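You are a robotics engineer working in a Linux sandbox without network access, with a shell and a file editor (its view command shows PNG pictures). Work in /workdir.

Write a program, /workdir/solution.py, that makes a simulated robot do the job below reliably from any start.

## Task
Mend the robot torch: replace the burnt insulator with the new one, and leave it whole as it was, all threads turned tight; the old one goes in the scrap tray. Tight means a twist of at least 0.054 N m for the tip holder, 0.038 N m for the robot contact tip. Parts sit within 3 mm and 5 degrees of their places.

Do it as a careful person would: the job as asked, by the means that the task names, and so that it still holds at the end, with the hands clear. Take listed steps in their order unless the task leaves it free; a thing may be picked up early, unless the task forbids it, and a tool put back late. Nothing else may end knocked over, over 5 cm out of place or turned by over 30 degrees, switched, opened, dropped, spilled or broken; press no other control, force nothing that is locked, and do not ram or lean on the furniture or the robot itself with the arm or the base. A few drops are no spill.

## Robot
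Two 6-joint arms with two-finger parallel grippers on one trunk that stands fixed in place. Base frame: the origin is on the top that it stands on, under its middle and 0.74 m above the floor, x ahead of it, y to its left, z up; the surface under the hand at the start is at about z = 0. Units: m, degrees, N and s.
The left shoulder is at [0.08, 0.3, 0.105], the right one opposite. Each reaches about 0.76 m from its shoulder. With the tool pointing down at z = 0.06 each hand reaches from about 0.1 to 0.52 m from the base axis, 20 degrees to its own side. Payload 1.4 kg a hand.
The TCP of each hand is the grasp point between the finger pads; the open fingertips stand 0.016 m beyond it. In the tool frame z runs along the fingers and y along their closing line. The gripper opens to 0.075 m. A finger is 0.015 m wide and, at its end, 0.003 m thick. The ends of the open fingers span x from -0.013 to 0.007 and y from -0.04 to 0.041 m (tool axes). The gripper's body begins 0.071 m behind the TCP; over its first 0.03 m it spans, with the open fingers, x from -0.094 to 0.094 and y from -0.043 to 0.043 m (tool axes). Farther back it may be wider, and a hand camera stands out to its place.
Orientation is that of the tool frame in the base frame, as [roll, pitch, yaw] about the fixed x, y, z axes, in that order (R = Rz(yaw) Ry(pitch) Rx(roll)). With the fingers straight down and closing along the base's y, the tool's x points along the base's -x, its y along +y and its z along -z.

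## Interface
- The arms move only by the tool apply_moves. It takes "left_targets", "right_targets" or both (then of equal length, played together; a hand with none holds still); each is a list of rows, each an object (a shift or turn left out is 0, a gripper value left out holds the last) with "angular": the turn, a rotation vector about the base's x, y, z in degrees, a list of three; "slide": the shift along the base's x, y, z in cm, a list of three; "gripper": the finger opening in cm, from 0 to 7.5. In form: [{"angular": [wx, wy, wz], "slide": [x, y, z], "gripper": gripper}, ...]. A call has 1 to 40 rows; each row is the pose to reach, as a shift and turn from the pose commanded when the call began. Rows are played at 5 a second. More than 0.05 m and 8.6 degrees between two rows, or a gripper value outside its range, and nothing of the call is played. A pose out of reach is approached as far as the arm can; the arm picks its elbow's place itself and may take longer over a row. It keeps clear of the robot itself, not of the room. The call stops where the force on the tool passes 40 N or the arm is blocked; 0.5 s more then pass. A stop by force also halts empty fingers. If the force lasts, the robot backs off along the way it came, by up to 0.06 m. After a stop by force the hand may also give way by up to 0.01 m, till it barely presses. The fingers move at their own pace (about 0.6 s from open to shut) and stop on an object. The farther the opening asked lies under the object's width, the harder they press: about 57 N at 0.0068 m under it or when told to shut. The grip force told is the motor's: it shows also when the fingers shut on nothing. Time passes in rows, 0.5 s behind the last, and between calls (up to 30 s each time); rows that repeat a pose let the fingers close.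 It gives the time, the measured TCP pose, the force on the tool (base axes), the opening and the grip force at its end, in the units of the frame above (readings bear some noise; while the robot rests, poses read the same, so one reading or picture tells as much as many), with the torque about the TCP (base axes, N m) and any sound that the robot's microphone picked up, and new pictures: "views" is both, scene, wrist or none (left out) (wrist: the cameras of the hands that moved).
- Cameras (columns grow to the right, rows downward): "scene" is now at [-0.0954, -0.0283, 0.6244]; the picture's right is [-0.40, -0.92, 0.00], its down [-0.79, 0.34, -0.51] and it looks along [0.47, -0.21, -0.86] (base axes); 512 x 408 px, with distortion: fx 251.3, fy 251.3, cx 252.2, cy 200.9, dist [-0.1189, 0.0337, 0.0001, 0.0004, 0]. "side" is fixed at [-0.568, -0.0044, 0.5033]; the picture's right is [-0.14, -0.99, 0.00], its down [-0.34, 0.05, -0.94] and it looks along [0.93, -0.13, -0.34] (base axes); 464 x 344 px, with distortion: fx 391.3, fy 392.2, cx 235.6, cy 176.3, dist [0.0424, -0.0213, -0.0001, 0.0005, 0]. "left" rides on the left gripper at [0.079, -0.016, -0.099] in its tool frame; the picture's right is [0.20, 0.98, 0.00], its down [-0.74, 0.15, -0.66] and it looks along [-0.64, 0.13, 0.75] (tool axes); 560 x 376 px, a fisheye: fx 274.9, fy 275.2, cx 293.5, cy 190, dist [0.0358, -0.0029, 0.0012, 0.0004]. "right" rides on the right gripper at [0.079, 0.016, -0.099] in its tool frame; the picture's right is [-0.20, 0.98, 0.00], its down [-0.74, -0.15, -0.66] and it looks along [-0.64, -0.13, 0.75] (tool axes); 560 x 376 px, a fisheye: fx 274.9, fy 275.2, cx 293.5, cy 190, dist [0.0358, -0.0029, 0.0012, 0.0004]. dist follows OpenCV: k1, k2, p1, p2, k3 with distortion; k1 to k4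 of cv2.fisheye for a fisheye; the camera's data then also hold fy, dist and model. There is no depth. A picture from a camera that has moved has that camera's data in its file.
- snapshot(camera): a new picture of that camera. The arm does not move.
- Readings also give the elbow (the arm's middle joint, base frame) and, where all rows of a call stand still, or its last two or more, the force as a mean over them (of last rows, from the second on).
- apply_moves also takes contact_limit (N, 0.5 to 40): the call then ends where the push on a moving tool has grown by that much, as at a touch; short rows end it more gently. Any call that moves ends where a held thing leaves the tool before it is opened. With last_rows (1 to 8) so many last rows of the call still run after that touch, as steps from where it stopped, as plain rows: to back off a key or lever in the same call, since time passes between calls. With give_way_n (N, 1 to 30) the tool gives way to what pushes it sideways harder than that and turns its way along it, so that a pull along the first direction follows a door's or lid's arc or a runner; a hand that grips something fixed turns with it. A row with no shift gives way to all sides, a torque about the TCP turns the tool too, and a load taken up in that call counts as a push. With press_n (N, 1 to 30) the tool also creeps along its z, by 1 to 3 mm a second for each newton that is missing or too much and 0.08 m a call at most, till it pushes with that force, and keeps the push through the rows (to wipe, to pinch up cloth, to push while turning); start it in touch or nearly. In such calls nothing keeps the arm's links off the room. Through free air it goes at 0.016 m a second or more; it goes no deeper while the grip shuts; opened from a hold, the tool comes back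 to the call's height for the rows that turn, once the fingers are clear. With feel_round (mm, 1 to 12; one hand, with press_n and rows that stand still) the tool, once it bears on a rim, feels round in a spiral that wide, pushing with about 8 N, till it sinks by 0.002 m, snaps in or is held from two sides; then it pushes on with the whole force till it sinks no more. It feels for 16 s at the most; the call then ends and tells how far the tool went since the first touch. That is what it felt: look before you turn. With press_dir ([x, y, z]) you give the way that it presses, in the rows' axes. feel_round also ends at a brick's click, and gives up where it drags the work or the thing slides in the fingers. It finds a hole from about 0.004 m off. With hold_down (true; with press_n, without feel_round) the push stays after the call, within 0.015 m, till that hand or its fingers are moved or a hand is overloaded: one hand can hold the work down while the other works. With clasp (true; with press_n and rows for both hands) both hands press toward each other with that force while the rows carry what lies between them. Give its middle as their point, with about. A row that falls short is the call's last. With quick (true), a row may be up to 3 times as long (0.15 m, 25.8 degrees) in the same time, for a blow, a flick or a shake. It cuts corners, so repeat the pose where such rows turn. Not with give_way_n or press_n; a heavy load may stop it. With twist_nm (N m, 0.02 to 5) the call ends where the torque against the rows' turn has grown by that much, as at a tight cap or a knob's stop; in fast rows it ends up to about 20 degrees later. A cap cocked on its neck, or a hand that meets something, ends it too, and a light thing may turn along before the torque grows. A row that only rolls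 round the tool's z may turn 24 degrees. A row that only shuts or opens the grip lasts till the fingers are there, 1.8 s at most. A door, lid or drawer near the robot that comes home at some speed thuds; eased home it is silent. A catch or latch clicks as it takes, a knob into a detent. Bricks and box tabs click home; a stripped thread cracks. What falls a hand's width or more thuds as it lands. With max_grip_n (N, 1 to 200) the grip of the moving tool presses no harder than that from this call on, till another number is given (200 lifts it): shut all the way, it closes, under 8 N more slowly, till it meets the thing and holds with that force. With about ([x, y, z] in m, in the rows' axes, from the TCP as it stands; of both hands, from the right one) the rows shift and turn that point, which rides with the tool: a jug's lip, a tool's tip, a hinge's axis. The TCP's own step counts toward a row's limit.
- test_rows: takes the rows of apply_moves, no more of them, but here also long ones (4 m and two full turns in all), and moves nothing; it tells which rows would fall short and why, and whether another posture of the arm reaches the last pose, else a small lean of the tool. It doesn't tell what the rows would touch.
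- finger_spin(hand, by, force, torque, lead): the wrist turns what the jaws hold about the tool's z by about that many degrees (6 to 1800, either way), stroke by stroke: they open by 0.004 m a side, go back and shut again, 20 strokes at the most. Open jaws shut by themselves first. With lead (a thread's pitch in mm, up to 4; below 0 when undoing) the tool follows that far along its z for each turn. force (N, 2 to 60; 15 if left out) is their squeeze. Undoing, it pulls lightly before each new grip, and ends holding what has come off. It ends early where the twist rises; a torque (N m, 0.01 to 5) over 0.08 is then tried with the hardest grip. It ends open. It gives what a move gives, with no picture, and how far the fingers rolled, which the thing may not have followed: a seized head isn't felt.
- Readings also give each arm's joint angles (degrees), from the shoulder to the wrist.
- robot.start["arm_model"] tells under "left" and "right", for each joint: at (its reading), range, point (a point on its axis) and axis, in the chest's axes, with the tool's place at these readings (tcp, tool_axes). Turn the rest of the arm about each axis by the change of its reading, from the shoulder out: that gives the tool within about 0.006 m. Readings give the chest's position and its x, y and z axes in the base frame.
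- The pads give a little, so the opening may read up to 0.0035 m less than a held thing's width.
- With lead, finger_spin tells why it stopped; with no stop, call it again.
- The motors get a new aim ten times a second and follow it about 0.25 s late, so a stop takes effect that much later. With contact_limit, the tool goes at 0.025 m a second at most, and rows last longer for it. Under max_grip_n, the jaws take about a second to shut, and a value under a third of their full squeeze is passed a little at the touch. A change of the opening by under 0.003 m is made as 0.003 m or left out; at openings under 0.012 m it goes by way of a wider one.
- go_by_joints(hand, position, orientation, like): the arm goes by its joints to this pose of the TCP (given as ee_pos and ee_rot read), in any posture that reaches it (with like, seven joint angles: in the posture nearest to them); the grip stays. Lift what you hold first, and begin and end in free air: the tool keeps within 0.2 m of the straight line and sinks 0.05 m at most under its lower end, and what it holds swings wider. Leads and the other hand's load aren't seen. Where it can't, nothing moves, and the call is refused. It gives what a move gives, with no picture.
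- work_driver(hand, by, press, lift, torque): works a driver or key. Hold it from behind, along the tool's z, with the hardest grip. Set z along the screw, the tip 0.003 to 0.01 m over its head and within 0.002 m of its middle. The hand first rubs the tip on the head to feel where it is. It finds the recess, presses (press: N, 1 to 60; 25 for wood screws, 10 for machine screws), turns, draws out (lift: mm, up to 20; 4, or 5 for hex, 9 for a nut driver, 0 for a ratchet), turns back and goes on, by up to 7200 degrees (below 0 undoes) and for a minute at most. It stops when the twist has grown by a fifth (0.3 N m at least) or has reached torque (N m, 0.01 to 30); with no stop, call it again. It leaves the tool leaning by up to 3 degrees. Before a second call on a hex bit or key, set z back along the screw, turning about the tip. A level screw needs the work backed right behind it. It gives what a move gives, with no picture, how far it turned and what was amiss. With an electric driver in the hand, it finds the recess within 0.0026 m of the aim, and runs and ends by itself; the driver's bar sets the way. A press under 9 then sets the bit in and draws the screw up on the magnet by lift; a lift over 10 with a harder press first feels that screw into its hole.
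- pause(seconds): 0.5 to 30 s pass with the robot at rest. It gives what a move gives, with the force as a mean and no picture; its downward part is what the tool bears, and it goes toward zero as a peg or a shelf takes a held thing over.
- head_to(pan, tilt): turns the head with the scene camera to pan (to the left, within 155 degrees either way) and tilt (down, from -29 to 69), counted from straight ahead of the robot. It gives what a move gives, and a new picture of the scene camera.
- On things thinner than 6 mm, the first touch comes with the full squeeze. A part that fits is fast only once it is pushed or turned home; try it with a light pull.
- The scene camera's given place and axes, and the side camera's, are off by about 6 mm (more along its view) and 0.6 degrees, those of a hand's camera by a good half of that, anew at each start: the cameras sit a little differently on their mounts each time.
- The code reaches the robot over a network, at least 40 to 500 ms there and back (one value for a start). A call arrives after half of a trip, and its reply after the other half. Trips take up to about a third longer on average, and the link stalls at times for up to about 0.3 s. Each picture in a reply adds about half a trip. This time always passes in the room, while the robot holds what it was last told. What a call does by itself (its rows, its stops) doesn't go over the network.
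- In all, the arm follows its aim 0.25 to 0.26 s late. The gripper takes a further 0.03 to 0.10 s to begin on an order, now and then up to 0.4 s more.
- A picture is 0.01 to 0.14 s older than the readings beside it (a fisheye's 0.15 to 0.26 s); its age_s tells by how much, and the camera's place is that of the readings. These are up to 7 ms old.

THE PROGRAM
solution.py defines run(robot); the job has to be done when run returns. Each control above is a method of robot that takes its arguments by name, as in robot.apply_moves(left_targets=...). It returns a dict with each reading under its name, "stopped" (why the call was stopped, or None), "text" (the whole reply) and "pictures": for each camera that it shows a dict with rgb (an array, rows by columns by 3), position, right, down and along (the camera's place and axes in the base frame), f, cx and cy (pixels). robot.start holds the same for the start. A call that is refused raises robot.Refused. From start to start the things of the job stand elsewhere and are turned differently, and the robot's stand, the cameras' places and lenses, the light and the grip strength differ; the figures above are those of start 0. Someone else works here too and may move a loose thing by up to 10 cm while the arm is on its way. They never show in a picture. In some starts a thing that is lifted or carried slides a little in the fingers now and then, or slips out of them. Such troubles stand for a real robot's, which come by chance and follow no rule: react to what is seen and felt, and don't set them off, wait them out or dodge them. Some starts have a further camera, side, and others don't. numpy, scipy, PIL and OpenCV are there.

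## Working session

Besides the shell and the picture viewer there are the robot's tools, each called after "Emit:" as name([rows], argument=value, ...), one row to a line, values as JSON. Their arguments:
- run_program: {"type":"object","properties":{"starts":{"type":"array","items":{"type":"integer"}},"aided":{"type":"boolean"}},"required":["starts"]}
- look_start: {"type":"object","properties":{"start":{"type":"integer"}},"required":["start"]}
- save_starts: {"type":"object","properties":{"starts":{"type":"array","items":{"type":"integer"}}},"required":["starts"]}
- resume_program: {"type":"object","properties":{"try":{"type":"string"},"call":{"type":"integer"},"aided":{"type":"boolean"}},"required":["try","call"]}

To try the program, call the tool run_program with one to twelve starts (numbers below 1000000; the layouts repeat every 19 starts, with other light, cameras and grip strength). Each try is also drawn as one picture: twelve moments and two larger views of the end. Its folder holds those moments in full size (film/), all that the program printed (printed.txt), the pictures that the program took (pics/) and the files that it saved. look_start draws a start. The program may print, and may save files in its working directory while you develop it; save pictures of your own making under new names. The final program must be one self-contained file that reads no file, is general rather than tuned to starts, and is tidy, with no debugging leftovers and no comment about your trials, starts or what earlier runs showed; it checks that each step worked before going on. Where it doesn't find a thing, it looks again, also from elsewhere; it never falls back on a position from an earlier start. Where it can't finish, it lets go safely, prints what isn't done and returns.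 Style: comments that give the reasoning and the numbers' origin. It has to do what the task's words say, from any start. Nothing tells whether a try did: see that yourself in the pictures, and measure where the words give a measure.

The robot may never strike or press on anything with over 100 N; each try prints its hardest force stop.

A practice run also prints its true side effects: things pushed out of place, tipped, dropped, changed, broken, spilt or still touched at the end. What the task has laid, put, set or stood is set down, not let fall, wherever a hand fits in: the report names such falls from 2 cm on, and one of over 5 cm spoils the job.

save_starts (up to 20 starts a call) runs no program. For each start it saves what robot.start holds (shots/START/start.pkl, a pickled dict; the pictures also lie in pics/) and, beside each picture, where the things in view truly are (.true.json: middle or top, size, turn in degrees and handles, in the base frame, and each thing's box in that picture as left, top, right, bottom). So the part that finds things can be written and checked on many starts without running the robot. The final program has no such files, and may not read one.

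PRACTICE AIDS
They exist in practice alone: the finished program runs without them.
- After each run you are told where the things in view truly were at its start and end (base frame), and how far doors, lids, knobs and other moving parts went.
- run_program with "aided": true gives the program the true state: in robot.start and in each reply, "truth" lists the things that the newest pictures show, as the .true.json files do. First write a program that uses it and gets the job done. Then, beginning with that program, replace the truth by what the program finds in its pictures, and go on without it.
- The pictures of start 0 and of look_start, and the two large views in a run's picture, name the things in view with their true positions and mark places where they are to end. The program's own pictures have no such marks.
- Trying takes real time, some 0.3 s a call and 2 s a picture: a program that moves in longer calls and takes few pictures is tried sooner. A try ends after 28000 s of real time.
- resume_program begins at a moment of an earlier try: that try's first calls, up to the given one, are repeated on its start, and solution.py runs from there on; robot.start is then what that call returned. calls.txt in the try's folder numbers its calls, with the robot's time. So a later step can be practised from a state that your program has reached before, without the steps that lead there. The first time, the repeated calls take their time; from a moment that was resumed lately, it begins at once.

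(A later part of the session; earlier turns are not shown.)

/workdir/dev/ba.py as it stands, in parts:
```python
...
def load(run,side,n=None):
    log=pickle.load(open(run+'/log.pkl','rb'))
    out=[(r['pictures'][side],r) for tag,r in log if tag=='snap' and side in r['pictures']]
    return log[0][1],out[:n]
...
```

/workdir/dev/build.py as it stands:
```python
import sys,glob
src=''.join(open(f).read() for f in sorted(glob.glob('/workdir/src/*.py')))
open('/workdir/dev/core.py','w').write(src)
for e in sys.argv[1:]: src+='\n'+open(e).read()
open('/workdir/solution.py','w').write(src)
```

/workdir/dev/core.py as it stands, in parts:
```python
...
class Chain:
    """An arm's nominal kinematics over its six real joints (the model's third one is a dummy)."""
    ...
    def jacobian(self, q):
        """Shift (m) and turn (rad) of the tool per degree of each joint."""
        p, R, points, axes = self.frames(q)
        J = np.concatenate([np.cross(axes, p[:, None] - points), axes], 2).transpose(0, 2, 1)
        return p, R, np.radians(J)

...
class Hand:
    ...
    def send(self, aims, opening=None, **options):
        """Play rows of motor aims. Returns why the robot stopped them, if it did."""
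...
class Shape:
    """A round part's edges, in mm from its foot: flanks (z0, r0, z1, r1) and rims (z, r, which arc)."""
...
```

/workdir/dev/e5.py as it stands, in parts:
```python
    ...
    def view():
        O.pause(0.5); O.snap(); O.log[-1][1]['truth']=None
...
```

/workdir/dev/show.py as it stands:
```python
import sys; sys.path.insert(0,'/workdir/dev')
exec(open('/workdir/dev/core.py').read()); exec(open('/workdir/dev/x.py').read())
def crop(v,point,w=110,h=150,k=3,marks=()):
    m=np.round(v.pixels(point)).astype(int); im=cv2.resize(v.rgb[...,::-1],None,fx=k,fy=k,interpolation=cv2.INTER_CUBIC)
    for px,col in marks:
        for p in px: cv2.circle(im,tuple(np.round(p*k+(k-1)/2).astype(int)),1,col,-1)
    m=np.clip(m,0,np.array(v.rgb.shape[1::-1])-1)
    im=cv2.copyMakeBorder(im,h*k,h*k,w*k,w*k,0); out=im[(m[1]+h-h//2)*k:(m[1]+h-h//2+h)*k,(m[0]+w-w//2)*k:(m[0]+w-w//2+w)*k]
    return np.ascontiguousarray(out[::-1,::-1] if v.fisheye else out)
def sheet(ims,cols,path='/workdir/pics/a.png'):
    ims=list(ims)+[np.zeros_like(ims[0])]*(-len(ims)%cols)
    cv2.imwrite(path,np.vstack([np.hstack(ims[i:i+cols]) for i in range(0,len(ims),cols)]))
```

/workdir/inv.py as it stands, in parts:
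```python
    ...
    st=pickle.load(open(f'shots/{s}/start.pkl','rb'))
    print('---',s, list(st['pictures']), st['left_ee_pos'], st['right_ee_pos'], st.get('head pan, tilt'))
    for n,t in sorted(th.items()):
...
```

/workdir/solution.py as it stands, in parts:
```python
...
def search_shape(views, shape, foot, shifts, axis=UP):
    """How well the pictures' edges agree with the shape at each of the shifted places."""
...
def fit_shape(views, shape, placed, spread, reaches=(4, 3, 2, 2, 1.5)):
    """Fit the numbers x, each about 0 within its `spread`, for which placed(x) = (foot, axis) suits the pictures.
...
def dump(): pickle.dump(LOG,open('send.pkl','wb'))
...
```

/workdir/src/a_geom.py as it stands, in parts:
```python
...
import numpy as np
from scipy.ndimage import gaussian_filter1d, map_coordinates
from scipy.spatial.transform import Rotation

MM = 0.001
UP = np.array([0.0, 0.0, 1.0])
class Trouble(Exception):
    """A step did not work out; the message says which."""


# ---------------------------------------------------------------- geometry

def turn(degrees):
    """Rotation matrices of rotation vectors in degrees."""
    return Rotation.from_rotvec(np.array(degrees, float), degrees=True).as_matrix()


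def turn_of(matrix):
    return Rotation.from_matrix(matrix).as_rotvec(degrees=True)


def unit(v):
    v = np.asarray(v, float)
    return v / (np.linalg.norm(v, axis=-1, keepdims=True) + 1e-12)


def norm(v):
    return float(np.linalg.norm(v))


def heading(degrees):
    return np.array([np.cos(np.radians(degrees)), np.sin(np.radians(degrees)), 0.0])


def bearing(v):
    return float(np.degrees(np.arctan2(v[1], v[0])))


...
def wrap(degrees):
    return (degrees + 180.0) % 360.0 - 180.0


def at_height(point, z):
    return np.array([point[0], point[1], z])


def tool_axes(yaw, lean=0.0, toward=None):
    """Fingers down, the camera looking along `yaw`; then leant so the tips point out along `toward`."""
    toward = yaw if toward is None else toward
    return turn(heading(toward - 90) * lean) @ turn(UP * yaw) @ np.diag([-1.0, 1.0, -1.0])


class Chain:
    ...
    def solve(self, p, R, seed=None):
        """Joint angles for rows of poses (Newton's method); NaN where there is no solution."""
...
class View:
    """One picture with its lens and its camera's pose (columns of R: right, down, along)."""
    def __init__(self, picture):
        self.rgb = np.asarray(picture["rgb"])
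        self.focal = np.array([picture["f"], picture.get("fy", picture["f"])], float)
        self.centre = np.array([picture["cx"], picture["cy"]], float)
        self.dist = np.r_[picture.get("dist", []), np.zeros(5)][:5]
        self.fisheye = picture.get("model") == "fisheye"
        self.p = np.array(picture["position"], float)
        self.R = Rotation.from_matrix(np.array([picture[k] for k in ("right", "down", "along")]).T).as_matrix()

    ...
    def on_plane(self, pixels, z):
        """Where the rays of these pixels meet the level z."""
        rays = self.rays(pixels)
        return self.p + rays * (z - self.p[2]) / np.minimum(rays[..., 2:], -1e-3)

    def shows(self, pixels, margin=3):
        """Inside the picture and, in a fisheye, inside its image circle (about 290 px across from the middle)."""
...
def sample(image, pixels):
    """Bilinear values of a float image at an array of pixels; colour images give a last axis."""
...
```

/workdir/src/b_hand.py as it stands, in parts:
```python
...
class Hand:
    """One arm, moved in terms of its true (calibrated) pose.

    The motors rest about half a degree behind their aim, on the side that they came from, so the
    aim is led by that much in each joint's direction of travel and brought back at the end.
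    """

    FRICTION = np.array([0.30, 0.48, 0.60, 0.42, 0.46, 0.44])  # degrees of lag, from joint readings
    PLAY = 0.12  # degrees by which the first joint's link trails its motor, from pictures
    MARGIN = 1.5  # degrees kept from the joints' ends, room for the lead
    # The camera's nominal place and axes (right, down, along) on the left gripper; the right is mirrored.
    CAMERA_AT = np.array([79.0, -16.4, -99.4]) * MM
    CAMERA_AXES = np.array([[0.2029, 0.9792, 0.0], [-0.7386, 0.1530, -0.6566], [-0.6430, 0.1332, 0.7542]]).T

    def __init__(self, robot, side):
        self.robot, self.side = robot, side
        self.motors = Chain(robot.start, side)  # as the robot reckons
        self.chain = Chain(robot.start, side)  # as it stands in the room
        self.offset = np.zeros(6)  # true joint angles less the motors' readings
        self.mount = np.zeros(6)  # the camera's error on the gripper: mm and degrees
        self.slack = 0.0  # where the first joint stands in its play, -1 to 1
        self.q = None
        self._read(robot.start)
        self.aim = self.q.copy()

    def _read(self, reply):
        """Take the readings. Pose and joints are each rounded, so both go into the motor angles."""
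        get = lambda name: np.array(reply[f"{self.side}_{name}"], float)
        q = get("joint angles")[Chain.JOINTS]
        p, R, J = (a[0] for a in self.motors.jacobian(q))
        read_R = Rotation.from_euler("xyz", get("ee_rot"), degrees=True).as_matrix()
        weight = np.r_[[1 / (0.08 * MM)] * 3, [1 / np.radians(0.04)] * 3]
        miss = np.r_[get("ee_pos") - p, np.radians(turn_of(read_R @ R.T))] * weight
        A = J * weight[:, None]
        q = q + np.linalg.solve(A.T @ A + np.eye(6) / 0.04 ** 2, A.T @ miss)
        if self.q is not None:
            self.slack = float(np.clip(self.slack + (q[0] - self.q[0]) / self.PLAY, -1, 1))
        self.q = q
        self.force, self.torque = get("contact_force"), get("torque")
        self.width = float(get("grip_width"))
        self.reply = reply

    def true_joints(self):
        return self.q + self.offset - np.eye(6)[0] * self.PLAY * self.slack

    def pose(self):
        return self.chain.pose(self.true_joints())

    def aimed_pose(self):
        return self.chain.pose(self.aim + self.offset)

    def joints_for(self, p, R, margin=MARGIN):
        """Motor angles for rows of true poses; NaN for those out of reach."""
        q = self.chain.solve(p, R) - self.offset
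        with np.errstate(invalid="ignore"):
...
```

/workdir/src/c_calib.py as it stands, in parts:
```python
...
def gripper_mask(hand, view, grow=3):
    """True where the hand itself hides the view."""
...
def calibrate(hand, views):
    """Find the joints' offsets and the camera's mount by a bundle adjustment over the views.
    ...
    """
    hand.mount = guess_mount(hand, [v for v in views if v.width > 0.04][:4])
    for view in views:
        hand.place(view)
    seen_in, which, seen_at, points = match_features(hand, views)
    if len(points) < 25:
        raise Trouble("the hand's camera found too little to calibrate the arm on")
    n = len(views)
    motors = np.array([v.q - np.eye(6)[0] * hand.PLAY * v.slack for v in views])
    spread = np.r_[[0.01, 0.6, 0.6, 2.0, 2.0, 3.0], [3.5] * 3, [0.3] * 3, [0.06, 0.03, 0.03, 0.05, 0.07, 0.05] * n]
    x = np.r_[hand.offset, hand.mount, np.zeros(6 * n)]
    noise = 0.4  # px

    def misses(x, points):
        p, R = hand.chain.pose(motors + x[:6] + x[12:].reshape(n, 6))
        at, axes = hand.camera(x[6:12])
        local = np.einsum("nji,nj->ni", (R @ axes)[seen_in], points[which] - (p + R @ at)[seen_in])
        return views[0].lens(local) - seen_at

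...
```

```bash
cd /workdir; cat > dev/t16.py <<'E'
exec(open('/workdir/dev/show.py').read())
ch=Chain(pickle.load(open(f'shots/0/start.pkl','rb')),'right')
for r in ['014_start0','015_start0']:
    for e in pickle.load(open(f'runs/{r}/send.pkl','rb')):
        if np.abs(e['aims'][-1]-e['q'])[:5].max()>0.9 or e['n'] in (282,302):
            J=np.degrees(ch.jacobian(e['q'])[2][0]); print(e['n'],e['aims'][-1]-e['q'],-J.T@np.r_[e['F'],e['T']])
log=pickle.load(open('runs/005_start0/log.pkl','rb'))
p0=None
for i,(t,r) in enumerate(log[9:20]): print(i+9,r['right_ee_pos'],r['right_ee_rot'],r['right_contact_force'],r['right_torque'])
E
python3 dev/t16.py; grep -n "shift" dev/e2.py | head -3
```

```text
160 [-0.03  0.77  1.02  0.19 -0.17 -0.06] [-0.2   1.51  1.38  0.2   0.1  -0.03]
161 [-0.04  0.85  1.02  0.22 -0.17 -0.06] [-0.03  1.13  1.19  0.33 -0.02 -0.01]
204 [ 0.1   0.07  0.83 -1.   -0.12 -0.04] [-0.1   0.47  0.67  0.09  0.05 -0.01]
228 [-0.08  0.33  1.1  -1.21  0.   -0.05] [-0.15  0.98  0.96 -0.12 -0.05 -0.03]
229 [-0.08  0.36  1.07 -1.18  0.   -0.05] [ 0.11  1.15  1.24  0.   -0.18  0.03]
255 [-0.51 -3.48  3.22  0.3  -0.29 21.17] [ 0.07  0.22  0.31  0.    0.14 -0.12]
299 [-0.11 -0.78  0.92  0.44 -0.48  1.6 ] [-0.09  0.38  1.08  0.6   0.03  0.09]
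301 [-0.44 -0.78  0.99  0.69 -0.67  4.3 ] [-0.75  0.42  1.05  0.56  0.17  0.42]
303 [-0.38 -0.85  1.08  0.61 -0.85  3.83] [-0.42  0.12  0.77  0.55 -0.05  0.47]
304 [-0.17 -0.83  1.07  0.68 -0.79  3.54] [-0.31  0.08  1.06  0.79 -0.01  0.27]
305 [-0.01 -0.62  0.83  0.93 -0.76  3.29] [-0.25  0.4   1.06  0.61 -0.02  0.3 ]
307 [-0.25 -0.71  0.96  0.65 -0.96  2.66] [ 0.01  0.48  0.96  0.46 -0.09  0.27]
308 [-0.29 -0.93  1.17  0.33 -1.02  2.43] [-0.    0.47  1.22  0.72 -0.05  0.13]
309 [-0.1  -0.8   1.02 -0.32 -0.75  2.55] [ 0.08  0.28  1.48  0.9  -0.08 -0.01]
311 [-0.32 -0.81  0.99  0.31 -0.85  1.57] [-0.01  0.41  0.86  0.44  0.    0.08]
313 [-0.23 -0.77  0.94  0.19 -0.64  1.45] [-0.01  0.49  1.23  0.66  0.15 -0.12]
9 [0.2974, -0.1799, 0.1097] [179.0, 20.0, -153.9] [1.0, 0.6, 2.0] [0.01, 0.08, 0.04]
10 [0.2974, -0.1799, 0.1097] [179.0, 20.0, -153.9] [1.0, 0.6, 2.0] [0.01, 0.08, 0.04]
11 [0.2975, -0.1801, 0.1099] [179.1, 20.0, -154.0] [1.1, 1.5, -2.2] [-0.02, 0.03, 0.02]
12 [0.2976, -0.1803, 0.11] [179.1, 20.0, -154.0] [-0.8, 1.4, -7.7] [0.04, -0.12, -0.02]
13 [0.2979, -0.1805, 0.1104] [179.0, 19.8, -154.0] [-0.7, 0.7, -12.9] [0.09, -0.12, 0.01]
14 [0.2973, -0.1807, 0.1108] [179.0, 19.0, -153.9] [0.3, 1.2, -13.8] [0.08, -0.07, 0.04]
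15 [0.2962, -0.1806, 0.1133] [179.0, 18.5, -153.9] [-1.2, 0.7, -17.1] [0.01, -0.07, 0.09]
16 [0.2961, -0.1807, 0.1232] [179.0, 18.2, -153.9] [-0.5, 0.6, -6.7] [0.08, -0.08, 0.03]
17 [0.2957, -0.1817, 0.1377] [179.3, 19.3, -153.9] [-0.7, 0.5, -2.4] [0.0, 0.02, 0.02]
18 [0.2957, -0.1818, 0.1428] [179.3, 19.3, -153.9] [-0.7, -0.2, -3.0] [0.07, -0.07, 0.03]
19 [0.2957, -0.1818, 0.1428] [179.3, 19.3, -153.9] [-0.7, -0.2, -3.0] [0.07, -0.07, 0.03]
17:        A.shift([0,0,0.005]); A.say('pull')
19:    A.shift([0,0,0.03],step=0.005); A.say('pull'); tr(A.snap())
20:    A.shift([0,0,0.05],step=0.005); A.say('pull'); tr(A.snap())
```

```bash
cd /workdir; cat > src/e_room.py <<'E'


# ---------------------------------------------------------------- the things

class Part:
    """A round part of the torch. Lengths are given in mm, from pictures of the parts, and kept in m.

    `seat` is the height of its foot on the whole torch, `mouth` that of the edge that it must pass
    on its way there, `pinch` how far above its foot the fingertips hold it, and `across` its width there.
    """

    def __init__(self, name, colour, shape, radius, height, seat, mouth, pinch, across, squeeze):
        self.name, self.colour, self.shape, self.squeeze = name, colour, shape, squeeze
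        self.radius, self.height, self.seat, self.mouth, self.pinch, self.across = (
            x * MM for x in (radius, height, seat, mouth, pinch, across))


RING = Shape([(0, 10, 12, 10)], [(12, 10, "far"), (12, 6.5, "all"), (0, 10, "near")])
NOZZLE = Part("nozzle", "copper",
              Shape([(1, 13.35, 6, 13.35), (11, 14, 20, 14), (25, 13.35, 62, 13.35), (66, 13.35, 94, 10.2)],
                    [(94, 10.2, "far"), (0, 13.35, "near")]),
              radius=14, height=94, seat=48, mouth=112, pinch=44, across=26.7, squeeze=40)
DIFFUSER = Part("diffuser", "white", Shape([(0, 10, 18, 10)], [(18, 10, "far"), (18, 6.5, "all"), (0, 10, "near")]),
                radius=10, height=18, seat=94, mouth=134, pinch=4, across=20, squeeze=15)
# The tip stays in its holder: 9 mm of thread, a hexagon 17 across and 12 high, a neck, and the tip from 40 up.
HOLDER = Part("tip holder", "copper",
              Shape([(24, 6.1, 38, 6.1), (41, 6, 59, 6), (61, 5.7, 67, 3.4)], [(67, 3.4, "far"), (40, 6.05, "near")]),
              radius=10, height=67, seat=73, mouth=82, pinch=12.5, across=17, squeeze=25)
BURNT = Part("burnt insulator", "dark", RING, radius=10, height=12, seat=70, mouth=82, pinch=3, across=20, squeeze=15)
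FRESH = Part("new insulator", "red", RING, radius=10, height=12, seat=70, mouth=82, pinch=3, across=20, squeeze=15)


def colours(view):
    """Masks of a picture's colours, judged against the grey table top so that the light drops out."""
    if not hasattr(view, "colours"):
        rgb = cv2.GaussianBlur(view.rgb.astype(np.float32), (0, 0), 0.8) + 1
        h, w = rgb.shape[:2]
        grid = np.dstack(np.meshgrid(np.arange(w), np.arange(h)))
        free = view.shows(grid, 0) & ~view.hidden
        level = np.log(rgb)
        tint = level[..., [0, 2]] - level[..., 1:2]
        spots = view.on_plane(grid[::4, ::4], 0.0)
        table = (free & (np.abs(tint).max(2) < 0.16) & (rgb[..., 1] > 45))[::4, ::4]
        table &= np.linalg.norm(spots - [0.25, 0.0, 0.0], axis=2) < 0.55
        grey = np.median(level[::4, ::4][table], 0) if table.sum() > 20 else np.log([110.0] * 3)
        r, g, b = np.moveaxis(level - grey, 2, 0)
        hue, rich, light = np.degrees(np.arctan2(g - b, r - g)), np.hypot(r - g, g - b), np.exp(g)
        # Measured hues: insulator 11, nozzle and tip 42 to 46, brass 70, tray 78; their richness is 0.65 and more.
        masks = {"red": (np.abs(hue) < 26) & (rich > 0.5) & (r > -1.2),
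                 "copper": (hue > 28) & (hue < 57) & (rich > 0.52) & (r > -1.2),
                 "yellow": (hue > 68) & (hue < 95) & (rich > 0.9) & (r > -0.4),
                 "white": (light > 1.35) & (rich < 0.3),
                 "dark": (light < 0.55) & (rich < 0.5) & (r > g),
                 "table": (rich < 0.11) & (light > 0.58) & (light < 1.45)}
        view.colours = {name: mask & free for name, mask in masks.items()}
        view.colours["seen"] = free
    return view.colours


def looked_up(view, mask, points):
    """The mask's value at the pixels of points; False outside the picture."""
    pixels = view.pixels(points)
    inside = view.shows(pixels, 1) & ((points - view.p) @ view.R[:, 2] > 0.5 * np.linalg.norm(points - view.p, axis=-1))
    u, v = np.moveaxis(np.where(inside[..., None], np.round(pixels), 0).astype(int), -1, 0)
    return mask[v, u] & inside


def blobs(view, colour, z, area):
    """Patches of a colour with about this area (m2), with table round them: their places at height z, best first.

    The table round them tells the real parts from those printed on the leaflet.
    """
    masks = colours(view)
    _, _, stats, middles = cv2.connectedComponentsWithStats(masks[colour].astype(np.uint8))
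    around = np.array([heading(a) * r for a in range(0, 360, 15) for r in np.sqrt(area) + np.array([0.01, 0.025, 0.04])])
    found = []
    for pixels, middle in zip(stats[1:, cv2.CC_STAT_AREA], middles[1:]):
        point = view.on_plane(middle, z)
        size = pixels * (norm(point - view.p) / view.focal[0]) ** 2 / area
        if 0.15 < size < 3 and norm(point[:2]) < 0.8:
            ring = at_height(point, 0.0) + around
            bare = looked_up(view, masks["table"], ring).sum() / (looked_up(view, masks["seen"], ring).sum() + 5)
            if bare > 0.2:
                found.append((min(size, 1 / size) * min(bare, 0.5), point))
    return [point for _, point in sorted(found, key=lambda f: -f[0])]


def square_of_shifts(half, step):
    line = np.arange(-half, half + step / 2, step)
    return np.array([(x, y, 0.0) for x in line for y in line])
E
python3 - <<'E'
p='/workdir/src/a_geom.py'; s=open(p).read()
s=s.replace("""        self.p = np.array(picture["position"], float)
""","""        self.hidden = np.zeros(self.rgb.shape[:2], bool)  # where the hand is in the way
        self.p = np.array(picture["position"], float)
""")
open(p,'w').write(s)
E
python3 dev/build.py
cat > dev/t17.py <<'E'
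exec(open('/workdir/dev/show.py').read())
import json
def things(s,cam): return {t['name']:t for t in json.load(open(f'shots/{s}/pics/000_{cam}.true.json'))['things']}
ims=[]
for s in range(39):
    st=pickle.load(open(f'shots/{s}/start.pkl','rb')); v=View(st['pictures']['scene']); T=things(s,'scene'); out=[]
    for name,col,z,area in [('long gas nozzle','copper',0.085,0.027*0.05),('new insulator','red',0.006,0.02*0.02),('scrap tray','yellow',0.012,0.011)]:
        b=blobs(v,col,z,area)
        out.append('%d:%s'%(len(b),np.round((b[0]-T[name]['centre'])[:2]*1000).astype(int) if b and name in T else '-'))
    print(s,*out,end=' | ' if s%3<2 else '\n')
    if s in (1,9,12,17,22,35):
        m=colours(v); im=v.rgb[...,::-1].copy()
        for k,c in dict(table=(0,160,0),red=(255,0,255),copper=(0,0,255),yellow=(0,255,255)).items(): im[m[k]]=im[m[k]]*0.4+np.array(c)*0.6
        ims.append(im)
sheet(ims,3)
E
python3 dev/t17.py
```

```text
0 2:[ 7 -9] 1:[ 0 -6] 1:[-2 -6] | 1 1:[4 3] 1:[-1  0] 1:[-3 -2] | 2 1:[-1  1] 1:[-6  3] 1:[-11   8]
3 1:[  0 -12] 1:[ -4 -11] 1:[ -1 -10] | 4 1:[14 15] 1:[ 8 14] 1:[10 17] | 5 3:[ 1 -2] 1:[-1 -3] 1:[-1 -5]
6 1:[ 9 -1] 1:[ 2 -2] 1:[ 1 -4] | 7 1:[  7 -12] 1:[ 1 -8] 1:[ 1 -9] | 8 1:[ 3 -4] 1:[-4 -6] 1:[-4 -7]
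9 1:[10  2] 1:[7 5] 1:[ 3 23] | 10 1:[8 5] 1:[2 7] 1:[-6 27] | 11 1:[-2 -3] 1:[-6 -2] 1:[-7 15]
12 1:[-5 10] 1:[-13   6] 1:[-11   6] | 13 2:[15 -6] 1:[ 7 -3] 1:[11 -6] | 14 2:[-2 -3] 1:[-5 -5] 1:[-4 -4]
15 1:[17  0] 1:[12  1] 1:[12 25] | 16 1:[ 9 -1] 1:[ 5 -3] 1:[ 5 -4] | 17 1:[ 5 -3] 1:[3 0] 1:[-9 34]
18 1:[-11   2] 1:[-16   3] 1:[-22  11] | 19 1:[ 6 -1] 1:[7 0] 1:[1 4] | 20 1:[11 10] 1:[5 8] 1:[3 3]
21 2:[10  2] 1:[4 3] 1:[ 1 12] | 22 1:[19 12] 1:[14  9] 1:[10  5] | 23 1:[9 3] 1:[0 6] 1:[5 6]
24 2:[5 6] 1:[2 7] 1:[2 6] | 25 1:[-2 -2] 1:[-10  -4] 1:[-10  -4] | 26 2:[ 5 -6] 1:[-2 -5] 1:[ 2 -4]
27 1:[-3  0] 1:[-4 -1] 1:[-5  5] | 28 1:[4 1] 1:[2 0] 1:[-2 20] | 29 1:[-6  6] 1:[1 4] 1:[-14  23]
30 1:[0 7] 1:[-1  7] 1:[-1 28] | 31 1:[ 7 -9] 1:[  6 -14] 1:[ 7 -4] | 32 1:[ 8 -5] 1:[ 3 -5] 1:[3 1]
33 2:[18 -2] 1:[14 -4] 1:[13 -3] | 34 1:[ 5 -8] 1:[ 0 -8] 1:[ 3 14] | 35 1:[-2  5] 1:[-5  3] 1:[-8  4]
36 2:[11 -2] 1:[6 0] 1:[-1 15] | 37 1:[10 -8] 1:[ 3 -6] 1:[ 2 -1] | 38 2:[2 6] 1:[-4  8] 1:[-6 10]
```

View /workdir/pics/a.png

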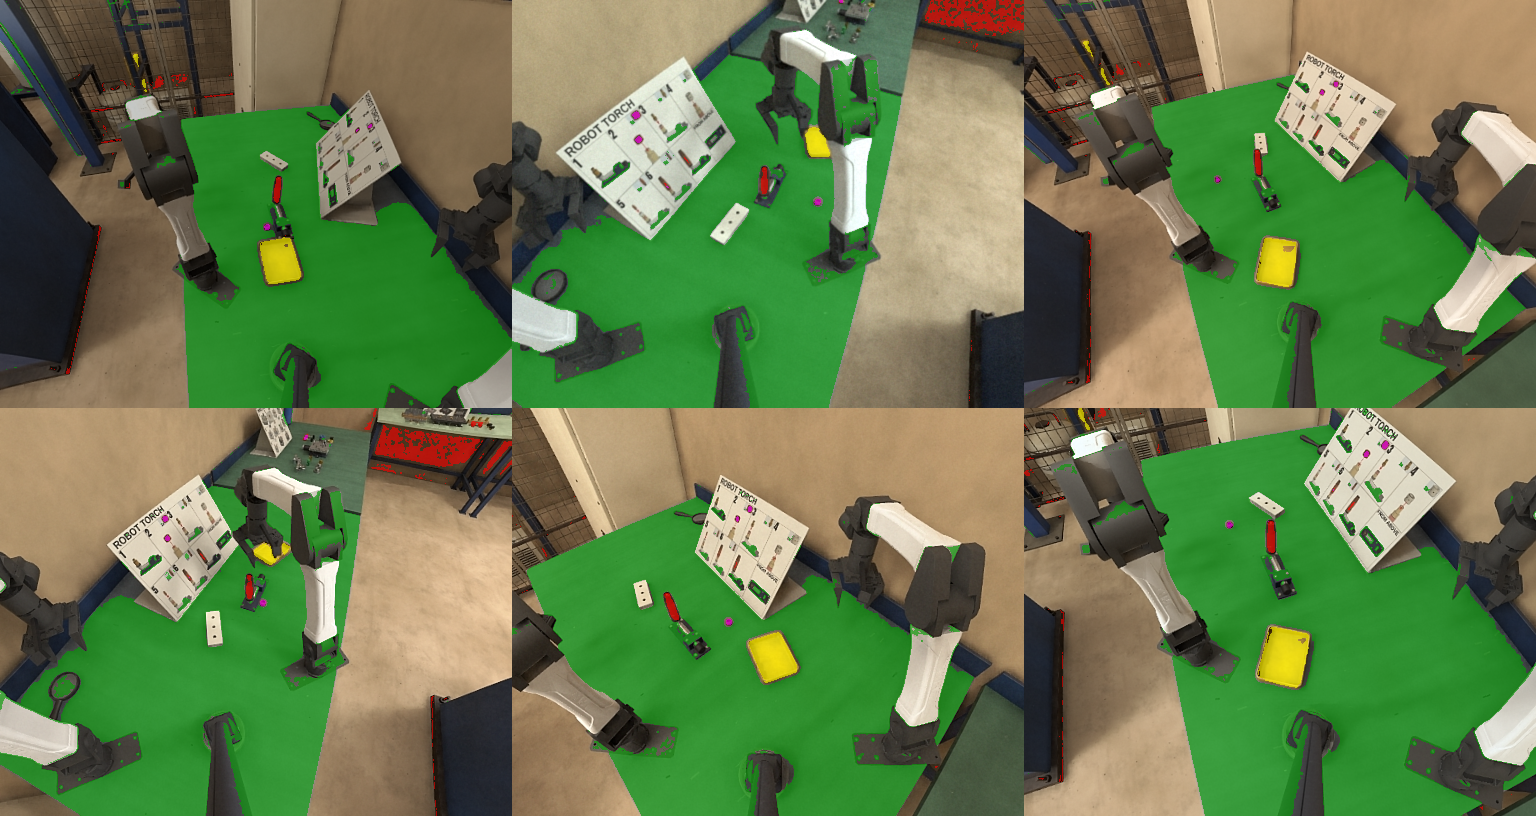

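```bash
cd /workdir; python3 - <<'E'
p='/workdir/src/b_hand.py'; s=open(p).read()
head=s[:s.index('    def __init__(self, robot, side):')]
head=head.replace('''    The motors rest about half a degree behind their aim, on the side that they came from, so the
    aim is led by that much in each joint's direction of travel and brought back at the end.
''','''    The joints rest about half a degree behind their aim, on the side that they came from, so the
    aim is led by that much in each joint's direction of travel and brought back at the end. What
    they still miss by (a load, an error in the gravity balance) is learnt from move to move.
''').replace("np.array([0.30, 0.48, 0.60, 0.42, 0.46, 0.44])  # degrees of lag, from joint readings","np.array([0.40, 0.52, 0.52, 0.42, 0.42, 0.42])  # degrees of lag, from joint readings")
body='''    def __init__(self, robot, side):
        self.robot, self.side = robot, side
        self.motors = Chain(robot.start, side)  # as the robot reckons
        self.chain = Chain(robot.start, side)  # as it stands in the room
        self.offset = np.zeros(6)  # true joint angles less the motors' readings
        self.mount = np.zeros(6)  # the camera's error on the gripper: mm and degrees
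        self.sag = np.zeros(6)
        self.slack = 0.0  # where the first joint stands in its play, -1 to 1
        self.motor = None
        self._read(robot.start)
        self.aim = self.motor

    def _read(self, reply):
        """Take the readings. Pose and joints are each rounded, so both go into the motor angles."""
        get = lambda name: np.array(reply[f"{self.side}_{name}"], float)
        q = get("joint angles")[Chain.JOINTS]
        p, R, J = (a[0] for a in self.motors.jacobian(q))
        read_R = Rotation.from_euler("xyz", get("ee_rot"), degrees=True).as_matrix()
        weight = np.r_[[1 / (0.08 * MM)] * 3, [1 / np.radians(0.04)] * 3]
        miss = np.r_[get("ee_pos") - p, np.radians(turn_of(read_R @ R.T))] * weight
        A = J * weight[:, None]
        q = q + np.linalg.solve(A.T @ A + np.eye(6) / 0.04 ** 2, A.T @ miss)
        if self.motor is not None:
            self.slack = float(np.clip(self.slack + (q[0] - self.motor[0]) / self.PLAY, -1, 1))
        self.motor = q
        self.q = q - np.eye(6)[0] * self.PLAY * self.slack
        self.force, self.torque = get("contact_force"), get("torque")
        self.width = float(get("grip_width"))
        self.reply = reply

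    def pose(self, q=None):
        return self.chain.pose((self.q if q is None else q) + self.offset)

    def yaw(self):
        return bearing(self.pose()[1][:, 1]) - 90

    def joints_for(self, p, R, margin=MARGIN):
        """Joint angles for rows of true poses; NaN for those out of reach."""
        q = self.chain.solve(p, R) - self.offset
        with np.errstate(invalid="ignore"):
            q[~((q > self.chain.low + margin) & (q < self.chain.high - margin)).all(1)] = np.nan
        return q

    def reaches(self, p, R):
        return bool(np.isfinite(self.joints_for(p, R)).all())

    def leant(self, p, R):
        """R, leant outward as far as the arm needs to reach p (a steep hand reaches neither high nor far)."""
        Rs = turn(np.arange(0, 45, 3.0)[:, None] * heading(bearing(p - self.chain.foot) - 90)) @ R
        reached = np.isfinite(self.joints_for(np.tile(p, (len(Rs), 1)), Rs)[:, 0])
        return Rs[reached.argmax()] if reached.any() else None

    def camera(self, mount=None):
        """The camera's place and axes in the tool frame."""
        mount = self.mount if mount is None else mount
        flip = np.array([1.0, 1.0 if self.side == "left" else -1.0, 1.0])
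        axes = Rotation.from_matrix(flip[:, None] * self.CAMERA_AXES * flip[[1, 0, 2]]).as_matrix()
        return self.CAMERA_AT * flip + mount[:3] * MM, turn(mount[3:]) @ axes

    def send(self, aims, opening=None, **options):
        """Play rows of motor aims. Returns why the robot stopped them, if it did."""
        path = [self.aim]
        for aim in aims:
            (p0, p1), (R0, R1) = self.motors.pose(np.array([path[-1], aim]))
            parts = int(max(norm(p1 - p0) / 0.045, norm(turn_of(R1 @ R0.T)) / 8.3)) + 1  # a row's limits
            path += list(np.linspace(path[-1], aim, parts + 1)[1:])
        p, R = self.motors.pose(np.array(path))
        for first in range(0, len(path) - 1, 40):
            last = min(first + 40, len(path) - 1)
            rows = [{"slide": ((p[k] - p[first]) * 100).tolist(), "angular": turn_of(R[k] @ R[first].T).tolist()}
                    for k in range(first + 1, last + 1)]
            if opening is not None:
                rows[0]["gripper"] = float(opening * 100)
            reply = self.robot.apply_moves(**{f"{self.side}_targets": rows}, **options)
            self._read(reply)
            if reply["stopped"]:
                self.aim = self.motor
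                return reply["stopped"]
            self.aim = path[last]
        return None

    def follow(self, path, free=True, **options):
        """Run along rows of joint angles, leading each joint against its friction. `free`: touching nothing."""
        lead, aims = np.zeros(6), []
        for before, q in zip(np.vstack([self.q, path]), path):
            lead = np.clip(lead + (q - before) / 0.07, -1, 1)
            aims.append(q + self.sag + lead * self.FRICTION)
        stopped = self.send(aims + [aims[-1], path[-1] + self.sag], **options)
        if free and not stopped:
            self.sag = np.clip(self.sag + 0.4 * (path[-1] - self.q) * (np.abs(lead) == 1), -1, 1)
        return stopped

    def line(self, p, R, step, start=None):
        """Joint angles along the straight way to a true pose, `step` metres a row; NaN where out of reach."""
        p0, R0 = self.pose() if start is None else start
        spin = turn_of(R @ R0.T)
        count = int(max(norm(p - p0) / step, norm(spin) / 7.5)) + 1
        f = np.arange(1, count + 1)[:, None] / count
        return self.joints_for(p0 + f * (p - p0), turn(f * spin) @ R0, margin=-1.0)

    def move(self, p, R, step=0.015, **options):
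        path = self.line(p, R, step)
        if not np.isfinite(path).all():
            raise Trouble("a pose on the way is out of the arm's reach")
        return self.follow(path, **options)

    def settle(self, p, R, point, within=0.5 * MM, tries=6):
        """Nudge the arm till a point of the tool is where this pose puts it. Each nudge scatters by about 0.7 mm."""
        for _ in range(tries):
            now_p, now_R = self.pose()
            miss = now_p - p + (now_R - R) @ point
            if norm(miss[:2]) < within and abs(miss[2]) < 2 * within and norm(turn_of(R @ now_R.T)) < 0.8:
                break
            self.move(p, R)
            within *= 1.1

    def grip(self, opening, force=None):
        options = {} if force is None else {"max_grip_n": force}
        self.send([self.aim], opening, **options)

    def look(self):
        """A picture from the hand's camera at rest, posed by the calibrated arm."""
        self.send([self.aim], views="wrist")
        pictures = self.reply["pictures"] or self.robot.snapshot(camera=self.side)["pictures"]
        view = View(pictures[self.side])
        view.q, view.width = self.q, self.width
        self.place(view)
        return view

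    def place(self, view):
        view.tool_p, view.tool_R = self.pose(view.q)
        at, axes = self.camera()
        view.p, view.R = view.tool_p + view.tool_R @ at, view.tool_R @ axes
        view.hidden = gripper_mask(self, view, 1)
'''
open(p,'w').write(head+body)
p='/workdir/src/c_calib.py'; s=open(p).read()
s=s.replace("motors = np.array([v.q - np.eye(6)[0] * hand.PLAY * v.slack for v in views])","joints = np.array([v.q for v in views])").replace("hand.chain.pose(motors + x[:6]","hand.chain.pose(joints + x[:6]")
open(p,'w').write(s)
p='/workdir/src/a_geom.py'; s=open(p).read()
s=s.replace("from scipy.ndimage import gaussian_filter1d, map_coordinates\n","from scipy.ndimage import distance_transform_edt, gaussian_filter1d, map_coordinates\nfrom scipy.spatial import cKDTree\n")
s=s.replace('''    """A step did not work out; the message says which."""
''','''    """A step did not work out; the message says which."""


class Astray(Trouble):
    """A part is not where it should be: out of the fingers, or off its place. It can be looked for."""
''')
open(p,'w').write(s)
p='/workdir/src/e_room.py'; s=open(p).read()
a=s.index('class Part:'); b=s.index('def colours(view)')
s=s[:a]+'''class Part:
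    """A round part of the torch. Lengths are given in mm, from pictures of the parts, and kept in m.

    `band` is the stretch of it that has its colour, `seat` the height of its foot on the whole torch,
    `mouth` that of the edge that it must pass on its way there and `over` the top of what it goes onto.
    The fingertips hold it `pinch` above its foot, where it is `across` wide, with `squeeze` newtons.
    """

    def __init__(self, name, colour, shape, squeeze, **lengths):
        self.name, self.colour, self.shape, self.squeeze = name, colour, shape, squeeze
        for key, length in lengths.items():
            setattr(self, key, np.multiply(length, MM))


RING = Shape([(0, 10, 12, 10)], [(12, 10, "far"), (12, 6.5, "all"), (0, 10, "near")])
RING_SIZES = dict(radius=10, height=12, band=(1, 11), seat=70, mouth=82, over=82, pinch=3, across=20)
BURNT = Part("burnt insulator", "dark", RING, 15, **RING_SIZES)
FRESH = Part("new insulator", "red", RING, 15, **RING_SIZES)
NOZZLE = Part("nozzle", "copper",
              Shape([(1, 13.35, 6, 13.35), (11, 14, 20, 14), (25, 13.35, 62, 13.35), (66, 13.35, 94, 10.2)],
                    [(94, 10.2, "far"), (0, 13.35, "near")]),
              40, radius=14, height=94, band=(8, 80), seat=48, mouth=112, over=140, pinch=44, across=26.7)
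DIFFUSER = Part("diffuser", "white", Shape([(0, 10, 18, 10)], [(18, 10, "far"), (18, 6.5, "all"), (0, 10, "near")]),
                15, radius=10, height=18, band=(1, 17), seat=94, mouth=134, over=140, pinch=4, across=20)
# The tip stays in its holder: 9 mm of thread, a hexagon 17 across and 12 high, a neck, and the tip from 40 up.
HOLDER = Part("tip holder", "copper",
              Shape([(24, 6.1, 38, 6.1), (41, 6, 59, 6), (61, 5.7, 67, 3.4)], [(67, 3.4, "far"), (40, 6.05, "near")]),
              25, radius=10, height=67, band=(42, 64), seat=73, mouth=82, over=82, pinch=12.5, across=17)
TRAY_AREA, TRAY_FLOOR = 0.011, 0.004


'''+s[b:]
s+='''

def part_blobs(view, part, z):
    """Where a part standing at height z may have its foot."""
    area = 2 * part.radius * max(np.ptp(part.band) * 0.8, 2 * part.radius)
    return [at_height(point, z) for point in blobs(view, part.colour, z + part.band.mean(), area)]


def coloured(view, part, foot, axis=UP):
    """The share of the part's visible middle line that has its colour."""
    middle = foot + np.linspace(*part.band, 9)[:, None] * axis
    toward = unit(np.cross(axis, np.cross(view.p - foot, axis)))
    points = np.vstack([middle + toward * part.across * f for f in (0.1, 0.3)])
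    masks = colours(view)
    return looked_up(view, masks[part.colour], points).sum() / (looked_up(view, masks["seen"], points).sum() + 1)


def sight(views, part, foot, half):
    """The foot of a part that stands upright within `half` of there, at that height; None if it doesn't."""
    shifts = square_of_shifts(half, max(0.7 * MM, half / 20))
    foot = foot + shifts[search_shape(views, part.shape, foot, shifts).argmax()]
    x, _, share = fit_shape(views, part.shape, lambda x: (foot + x * MM, UP), [3, 3, 0.6])
    foot = foot + x * MM
    return foot if share > 0.5 and np.mean([coloured(view, part, foot) for view in views]) > 0.3 else None


def silhouette(view, foot, axis, radius, height):
    """A mask of a cylinder in a picture."""
    out = unit(np.cross(axis, [0.3, 0.9, 0.1]))
    circle = turn(np.arange(0, 360, 30.0)[:, None] * axis) @ out * radius
    points = np.vstack([foot + circle, foot + axis * height + circle])
    mask = np.zeros(view.rgb.shape[:2], np.uint8)
    if ((points - view.p) @ view.R[:, 2]).min() > 0.01:
        cv2.fillConvexPoly(mask, cv2.convexHull(np.round(view.pixels(points)).astype(np.int32)), 1)
    return mask > 0


class Room:
    """What the hand must keep clear of: upright posts, points on tall things, and a map of the bare table."""

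    CELL = 4 * MM
    CORNER = np.array([-0.2, -0.8])
    LOW = 0.027  # whatever covers the table is taken to be as high as the tray,
    CLAMP, CLAMP_REACH = 0.05, 0.125  # but near the torch as high as its clamp

    def __init__(self):
        self.cells = np.dstack([*np.meshgrid(np.arange(260.0), np.arange(400.0), indexing="ij"), np.zeros((260, 400))])
        self.cells[..., :2] = self.CORNER + self.cells[..., :2] * self.CELL
        self.bare = np.zeros((260, 400), bool)
        self.posts = {}  # name: (foot, radius, top)
        self.cloud = None
        self.to_low = self.to_clamp = np.zeros((260, 400))

    def add_points(self, points):
        """Keep the calibration's points that lie on something tall, such as the leaflet. Lone ones are mismatches."""
        points = points[(points[:, 2] > 0.06) & (np.linalg.norm((points - self.posts["torch"][0])[:, :2], axis=1) > 0.07)]
        if len(points) > 2:
            points = points[cKDTree(points).query(points, 3)[0][:, 2] < 0.03]
        self.cloud = cKDTree(points) if len(points) else None

    def add_views(self, views):
        """Where these pictures show the table steeply enough, it is bare if one of them says so."""
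        seen, bare = np.zeros_like(self.bare), np.zeros_like(self.bare)
        for view in views:
            masks = colours(view)
            grain = np.ones((7, 7) if view.fisheye else (5, 5), np.uint8)
            # The loose insulator is kept as a post; thin grey strips are the torch's steel, not the table.
            table = masks["table"] | (cv2.dilate(masks["red"].astype(np.uint8), np.ones((9, 9), np.uint8)) > 0)
            table = cv2.morphologyEx(table.astype(np.uint8), cv2.MORPH_OPEN, grain) > 0
            behind = ~masks["seen"] | getattr(view, "carried", False)
            for foot, radius, top in self.posts.values():
                behind |= silhouette(view, at_height(foot, 0.0), UP, radius + 4 * MM, top + 4 * MM) & ~table
            behind = cv2.dilate(behind.astype(np.uint8), grain) > 0
            steep = np.linalg.norm((self.cells - view.p)[..., :2], axis=2) < 2 * view.p[2]
            seen |= steep & looked_up(view, ~behind, self.cells)
            bare |= steep & looked_up(view, table, self.cells)
        covered = cv2.morphologyEx((seen & ~bare).astype(np.uint8), cv2.MORPH_OPEN, np.ones((2, 2), np.uint8)) > 0
        self.bare = np.where(seen | bare, ~covered, self.bare)
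        near = np.linalg.norm((self.cells - self.posts["torch"][0])[..., :2], axis=2) < self.CLAMP_REACH
        self.to_low = distance_transform_edt(self.bare) * self.CELL
        self.to_clamp = distance_transform_edt(self.bare | ~near) * self.CELL

    def on_map(self, values, points):
        return sample(values, ((points[..., :2] - self.CORNER) / self.CELL)[..., ::-1])

    def gaps(self, points, ignore=()):
        """Each point's distance from the nearest thing; 0 inside it."""
        above = lambda top: np.maximum(points[..., 2] - top, 0)
        gap = np.minimum(np.hypot(self.on_map(self.to_low, points), above(self.LOW)),
                         np.hypot(self.on_map(self.to_clamp, points), above(self.CLAMP)))
        for name, (foot, radius, top) in self.posts.items():
            if name not in ignore:
                beside = np.maximum(np.linalg.norm((points - foot)[..., :2], axis=-1) - radius, 0)
                gap = np.minimum(gap, np.hypot(beside, above(top)))
        if self.cloud is not None:
            gap = np.minimum(gap, np.maximum(self.cloud.query(points, distance_upper_bound=0.1)[0] - 0.02, 0))
        return gap


def hand_points(opening):
    """Points all over the hand, in its frame: fingers that widen to their rail, the body and the camera's bracket."""
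    points = []
    for z in (16, 8, 0, -10, -20, -30, -42, -54):
        back, thick = np.interp(z, (-54, -38, 16), (-92, -56, -7)), np.interp(z, (-54, -12, 16), (25, 8, 3))
        points += [(x, side * (opening / MM / 2 + y), z) for x in np.linspace(back, 7, int((7 - back) / 15) + 2)
                   for side in (-1, 1) for y in (0, thick)]
    points += [(x, y, -66) for x in np.linspace(-94, 94, 13) for y in np.linspace(-52, 52, 8)]
    points += [(x, y, z) for x in (-94, -45, 0, 50, 105) for y in (-52, -17, 17, 52) for z in (-95, -130)]
    return np.array(points) * MM
'''
open(p,'w').write(s)
E
cat > src/f_job.py <<'E'


# ---------------------------------------------------------------- the job

class Hold:
    """How a part sits between the fingers: the tool's lean when the part is upright, and its foot in the tool frame."""

    PINCH = np.array([1.0, 0.0, 15.5]) * MM  # the middle of the fingertips' edges

    def __init__(self, part, lean, foot=None):
        self.part, self.lean = part, lean
        self.axis = tool_axes(0, lean).T @ UP
        # Leaning lowers one corner of the fingertips, 4.5 mm from their middle.
        self.foot = self.PINCH - self.axis * (part.pinch + 4.5 * MM * abs(self.axis[0])) if foot is None else foot

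    def pose(self, foot, yaw):
        """The tool's pose that stands the part on this point."""
        R = tool_axes(yaw, self.lean)
        return foot - R @ self.foot, R

    def points(self):
        circle = turn(np.arange(0, 360, 60.0)[:, None] * self.axis) @ [0.0, self.part.radius, 0.0]
        return np.vstack([self.foot + self.axis * z + circle for z in np.linspace(0, self.part.height, 4)])


class Job:
    SPREAD = 14 * MM  # how much wider than a part the fingers open
    PITCH = 1.25 * MM  # the holder's thread, M8
    FREE = 4 * MM  # how far above its seat the holder rests when its thread is out
    # Viewpoints for the calibration, round the nozzle: outward, leftward, height, yaw, lean, the lean's direction.
    # They move every joint both ways and keep the fingertips 2 cm above the nozzle.
    VIEWPOINTS = [(-0.03, 0.0, 0.19, 0, 20, 0), (-0.08, 0.06, 0.20, -35, 25, -20), (0.03, 0.09, 0.22, -70, 30, -10),
                  (0.0, 0.04, 0.185, -75, 12, 0), (-0.12, 0.0, 0.24, 0, 25, 0), (-0.10, -0.02, 0.18, 10, 5, 0),
                  (-0.08, -0.06, 0.20, 35, 25, 25), (0.0, -0.04, 0.185, 75, 12, 0), (0.03, -0.09, 0.22, 70, 30, 10),
                  (0.0, 0.0, 0.26, 0, 35, 0), (-0.04, 0.02, 0.185, -20, 35, 15), (-0.02, -0.01, 0.185, 20, 20, -20)]

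    def __init__(self, robot):
        self.robot = robot
        self.room = Room()
        self.hand = self.hold = self.torch = self.tray = None
        self.feet = {}  # where each part's foot is, while it is not in the hand
        self.flats = None  # a yaw at which the fingers meet flats of the holder's hexagon

    # ------------------------------------------------------------ moving about

    def outward(self, point):
        return bearing(point - self.hand.chain.foot)

    def clearance(self, p, R, opening, ignore=(), carried=None):
        """The least gap between the hand, in any of these poses, and the room."""
        points = hand_points(opening)
        tips = points[:, 2] > -0.015
        if carried is not None:
            points, tips = np.vstack([points, carried.points()]), np.r_[tips, [True] * 24]
        points = np.atleast_2d(p)[:, None] + points @ np.reshape(R, (-1, 3, 3)).transpose(0, 2, 1)
        return min(self.room.gaps(points, ignore).min(), points[:, ~tips, 2].min())

    def travel(self, p, R, opening=None):
        """Go up, across and down to a pose, no higher than it takes to pass everything by 18 mm."""
        hand = self.hand
        p0, R0 = hand.pose()
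        best = (-1.0, None)
        for z in np.arange(max(p0[2], p[2]), 0.3, 0.015):
            ends = [(at_height(a, z), hand.leant(at_height(a, z), A)) for a, A in ((p0, R0), (p, R))]
            if any(A is None for _, A in ends):
                continue
            up, down = hand.line(*ends[0], 0.02), hand.line(p, R, 0.015, start=ends[1])
            qa, qb = (hand.joints_for(*end)[0] for end in ends)
            rows = max(norm(ends[1][0] - ends[0][0]) / 0.025, norm(turn_of(ends[1][1] @ ends[0][1].T)) / 7.5)
            across = np.linspace(qa, qb, int(rows) + 2)
            path = np.vstack([up[:-1], across, down])
            if np.isfinite(path).all():
                gap = self.clearance(*hand.pose(across), max(hand.width, opening or 0), carried=self.hold)
                best = max(best, (gap, path), key=lambda option: option[0] - 1e-3 * (option[1] is path))
                if gap > 0.018:
                    break
        if best[0] < 0.004:
            raise Trouble("there is no clear way for the hand")
        stopped = hand.follow(best[1], opening=opening)
        self.check_grip()
        if stopped:
            raise Trouble(f"the arm was stopped on its way ({stopped})")

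    def check_grip(self):
        if self.hold is not None and self.hand.width < 0.5 * self.hold.part.across:
            part = self.hold.part
            self.feet[part] = at_height(self.held_foot(), 0.0)
            self.hold = None
            raise Astray(f"the {part.name} left the fingers")

    def held_foot(self):
        p, R = self.hand.pose()
        return p + R @ self.hold.foot

    def best_yaw(self, hold, foot, rise, ignore, yaws=None):
        """(merit, yaw) for taking or leaving a part at this foot and `rise` above it; the merit is mostly clearance."""
        out = self.outward(foot)
        yaws = out + (np.arange(-105, 106, 15.0) if yaws is None else wrap(np.asarray(yaws, float) - out))
        p, R = (np.array(a) for a in zip(*[hold.pose(foot, yaw) for yaw in yaws]))
        q = self.hand.joints_for(p - 3 * MM * UP, R) + self.hand.joints_for(p + rise * UP, R)
        opening = hold.part.across + self.SPREAD
        options = [(min(self.clearance(p[k], R[k], opening, ignore), 0.02) - 2e-5 * abs(yaws[k] - out), yaws[k])
                   for k in np.flatnonzero(np.isfinite(q[:, 0]))]
        return max(options, default=(-1.0, out))

    # ------------------------------------------------------------ looking

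    def look(self):
        view = self.hand.look()
        if self.hold is not None:
            part = self.hold.part
            view.carried = silhouette(view, view.tool_p + view.tool_R @ (self.hold.foot - 0.01 * self.hold.axis),
                                      view.tool_R @ self.hold.axis, part.radius + 4 * MM, part.height + 0.015)
        return view

    def look_at(self, point, distance, aside=0.0, ignore=()):
        """A picture with the fingers pointing at a point, from about `aside` degrees off the arm's own direction."""
        hand = self.hand
        for more, other, lean in itertools.product((0.0, 0.03, 0.06, 0.1), (0, -20, 20, -45, 45), (8, 20, 35)):
            R = tool_axes(self.outward(point) + aside + other, lean)
            p = point - (distance + more) * R[:, 2]
            sight_line = np.linspace(p + R @ hand.camera()[0], point, 30)
            if (hand.reaches(p, R) and self.clearance(p, R, hand.width, carried=self.hold) > 0.012
                    and self.room.gaps(sight_line[sight_line[:, 2] > Room.CLAMP], ignore).min(initial=1) > 0):
                self.travel(p, R)
                return self.look()
        raise Trouble("there is no place to look from")

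    def scene(self, pan=None):
        reply = self.robot.snapshot(camera="scene") if pan is None else self.robot.head_to(pan=float(pan), tilt=60.0)
        return View(reply["pictures"]["scene"])

    def look_around(self):
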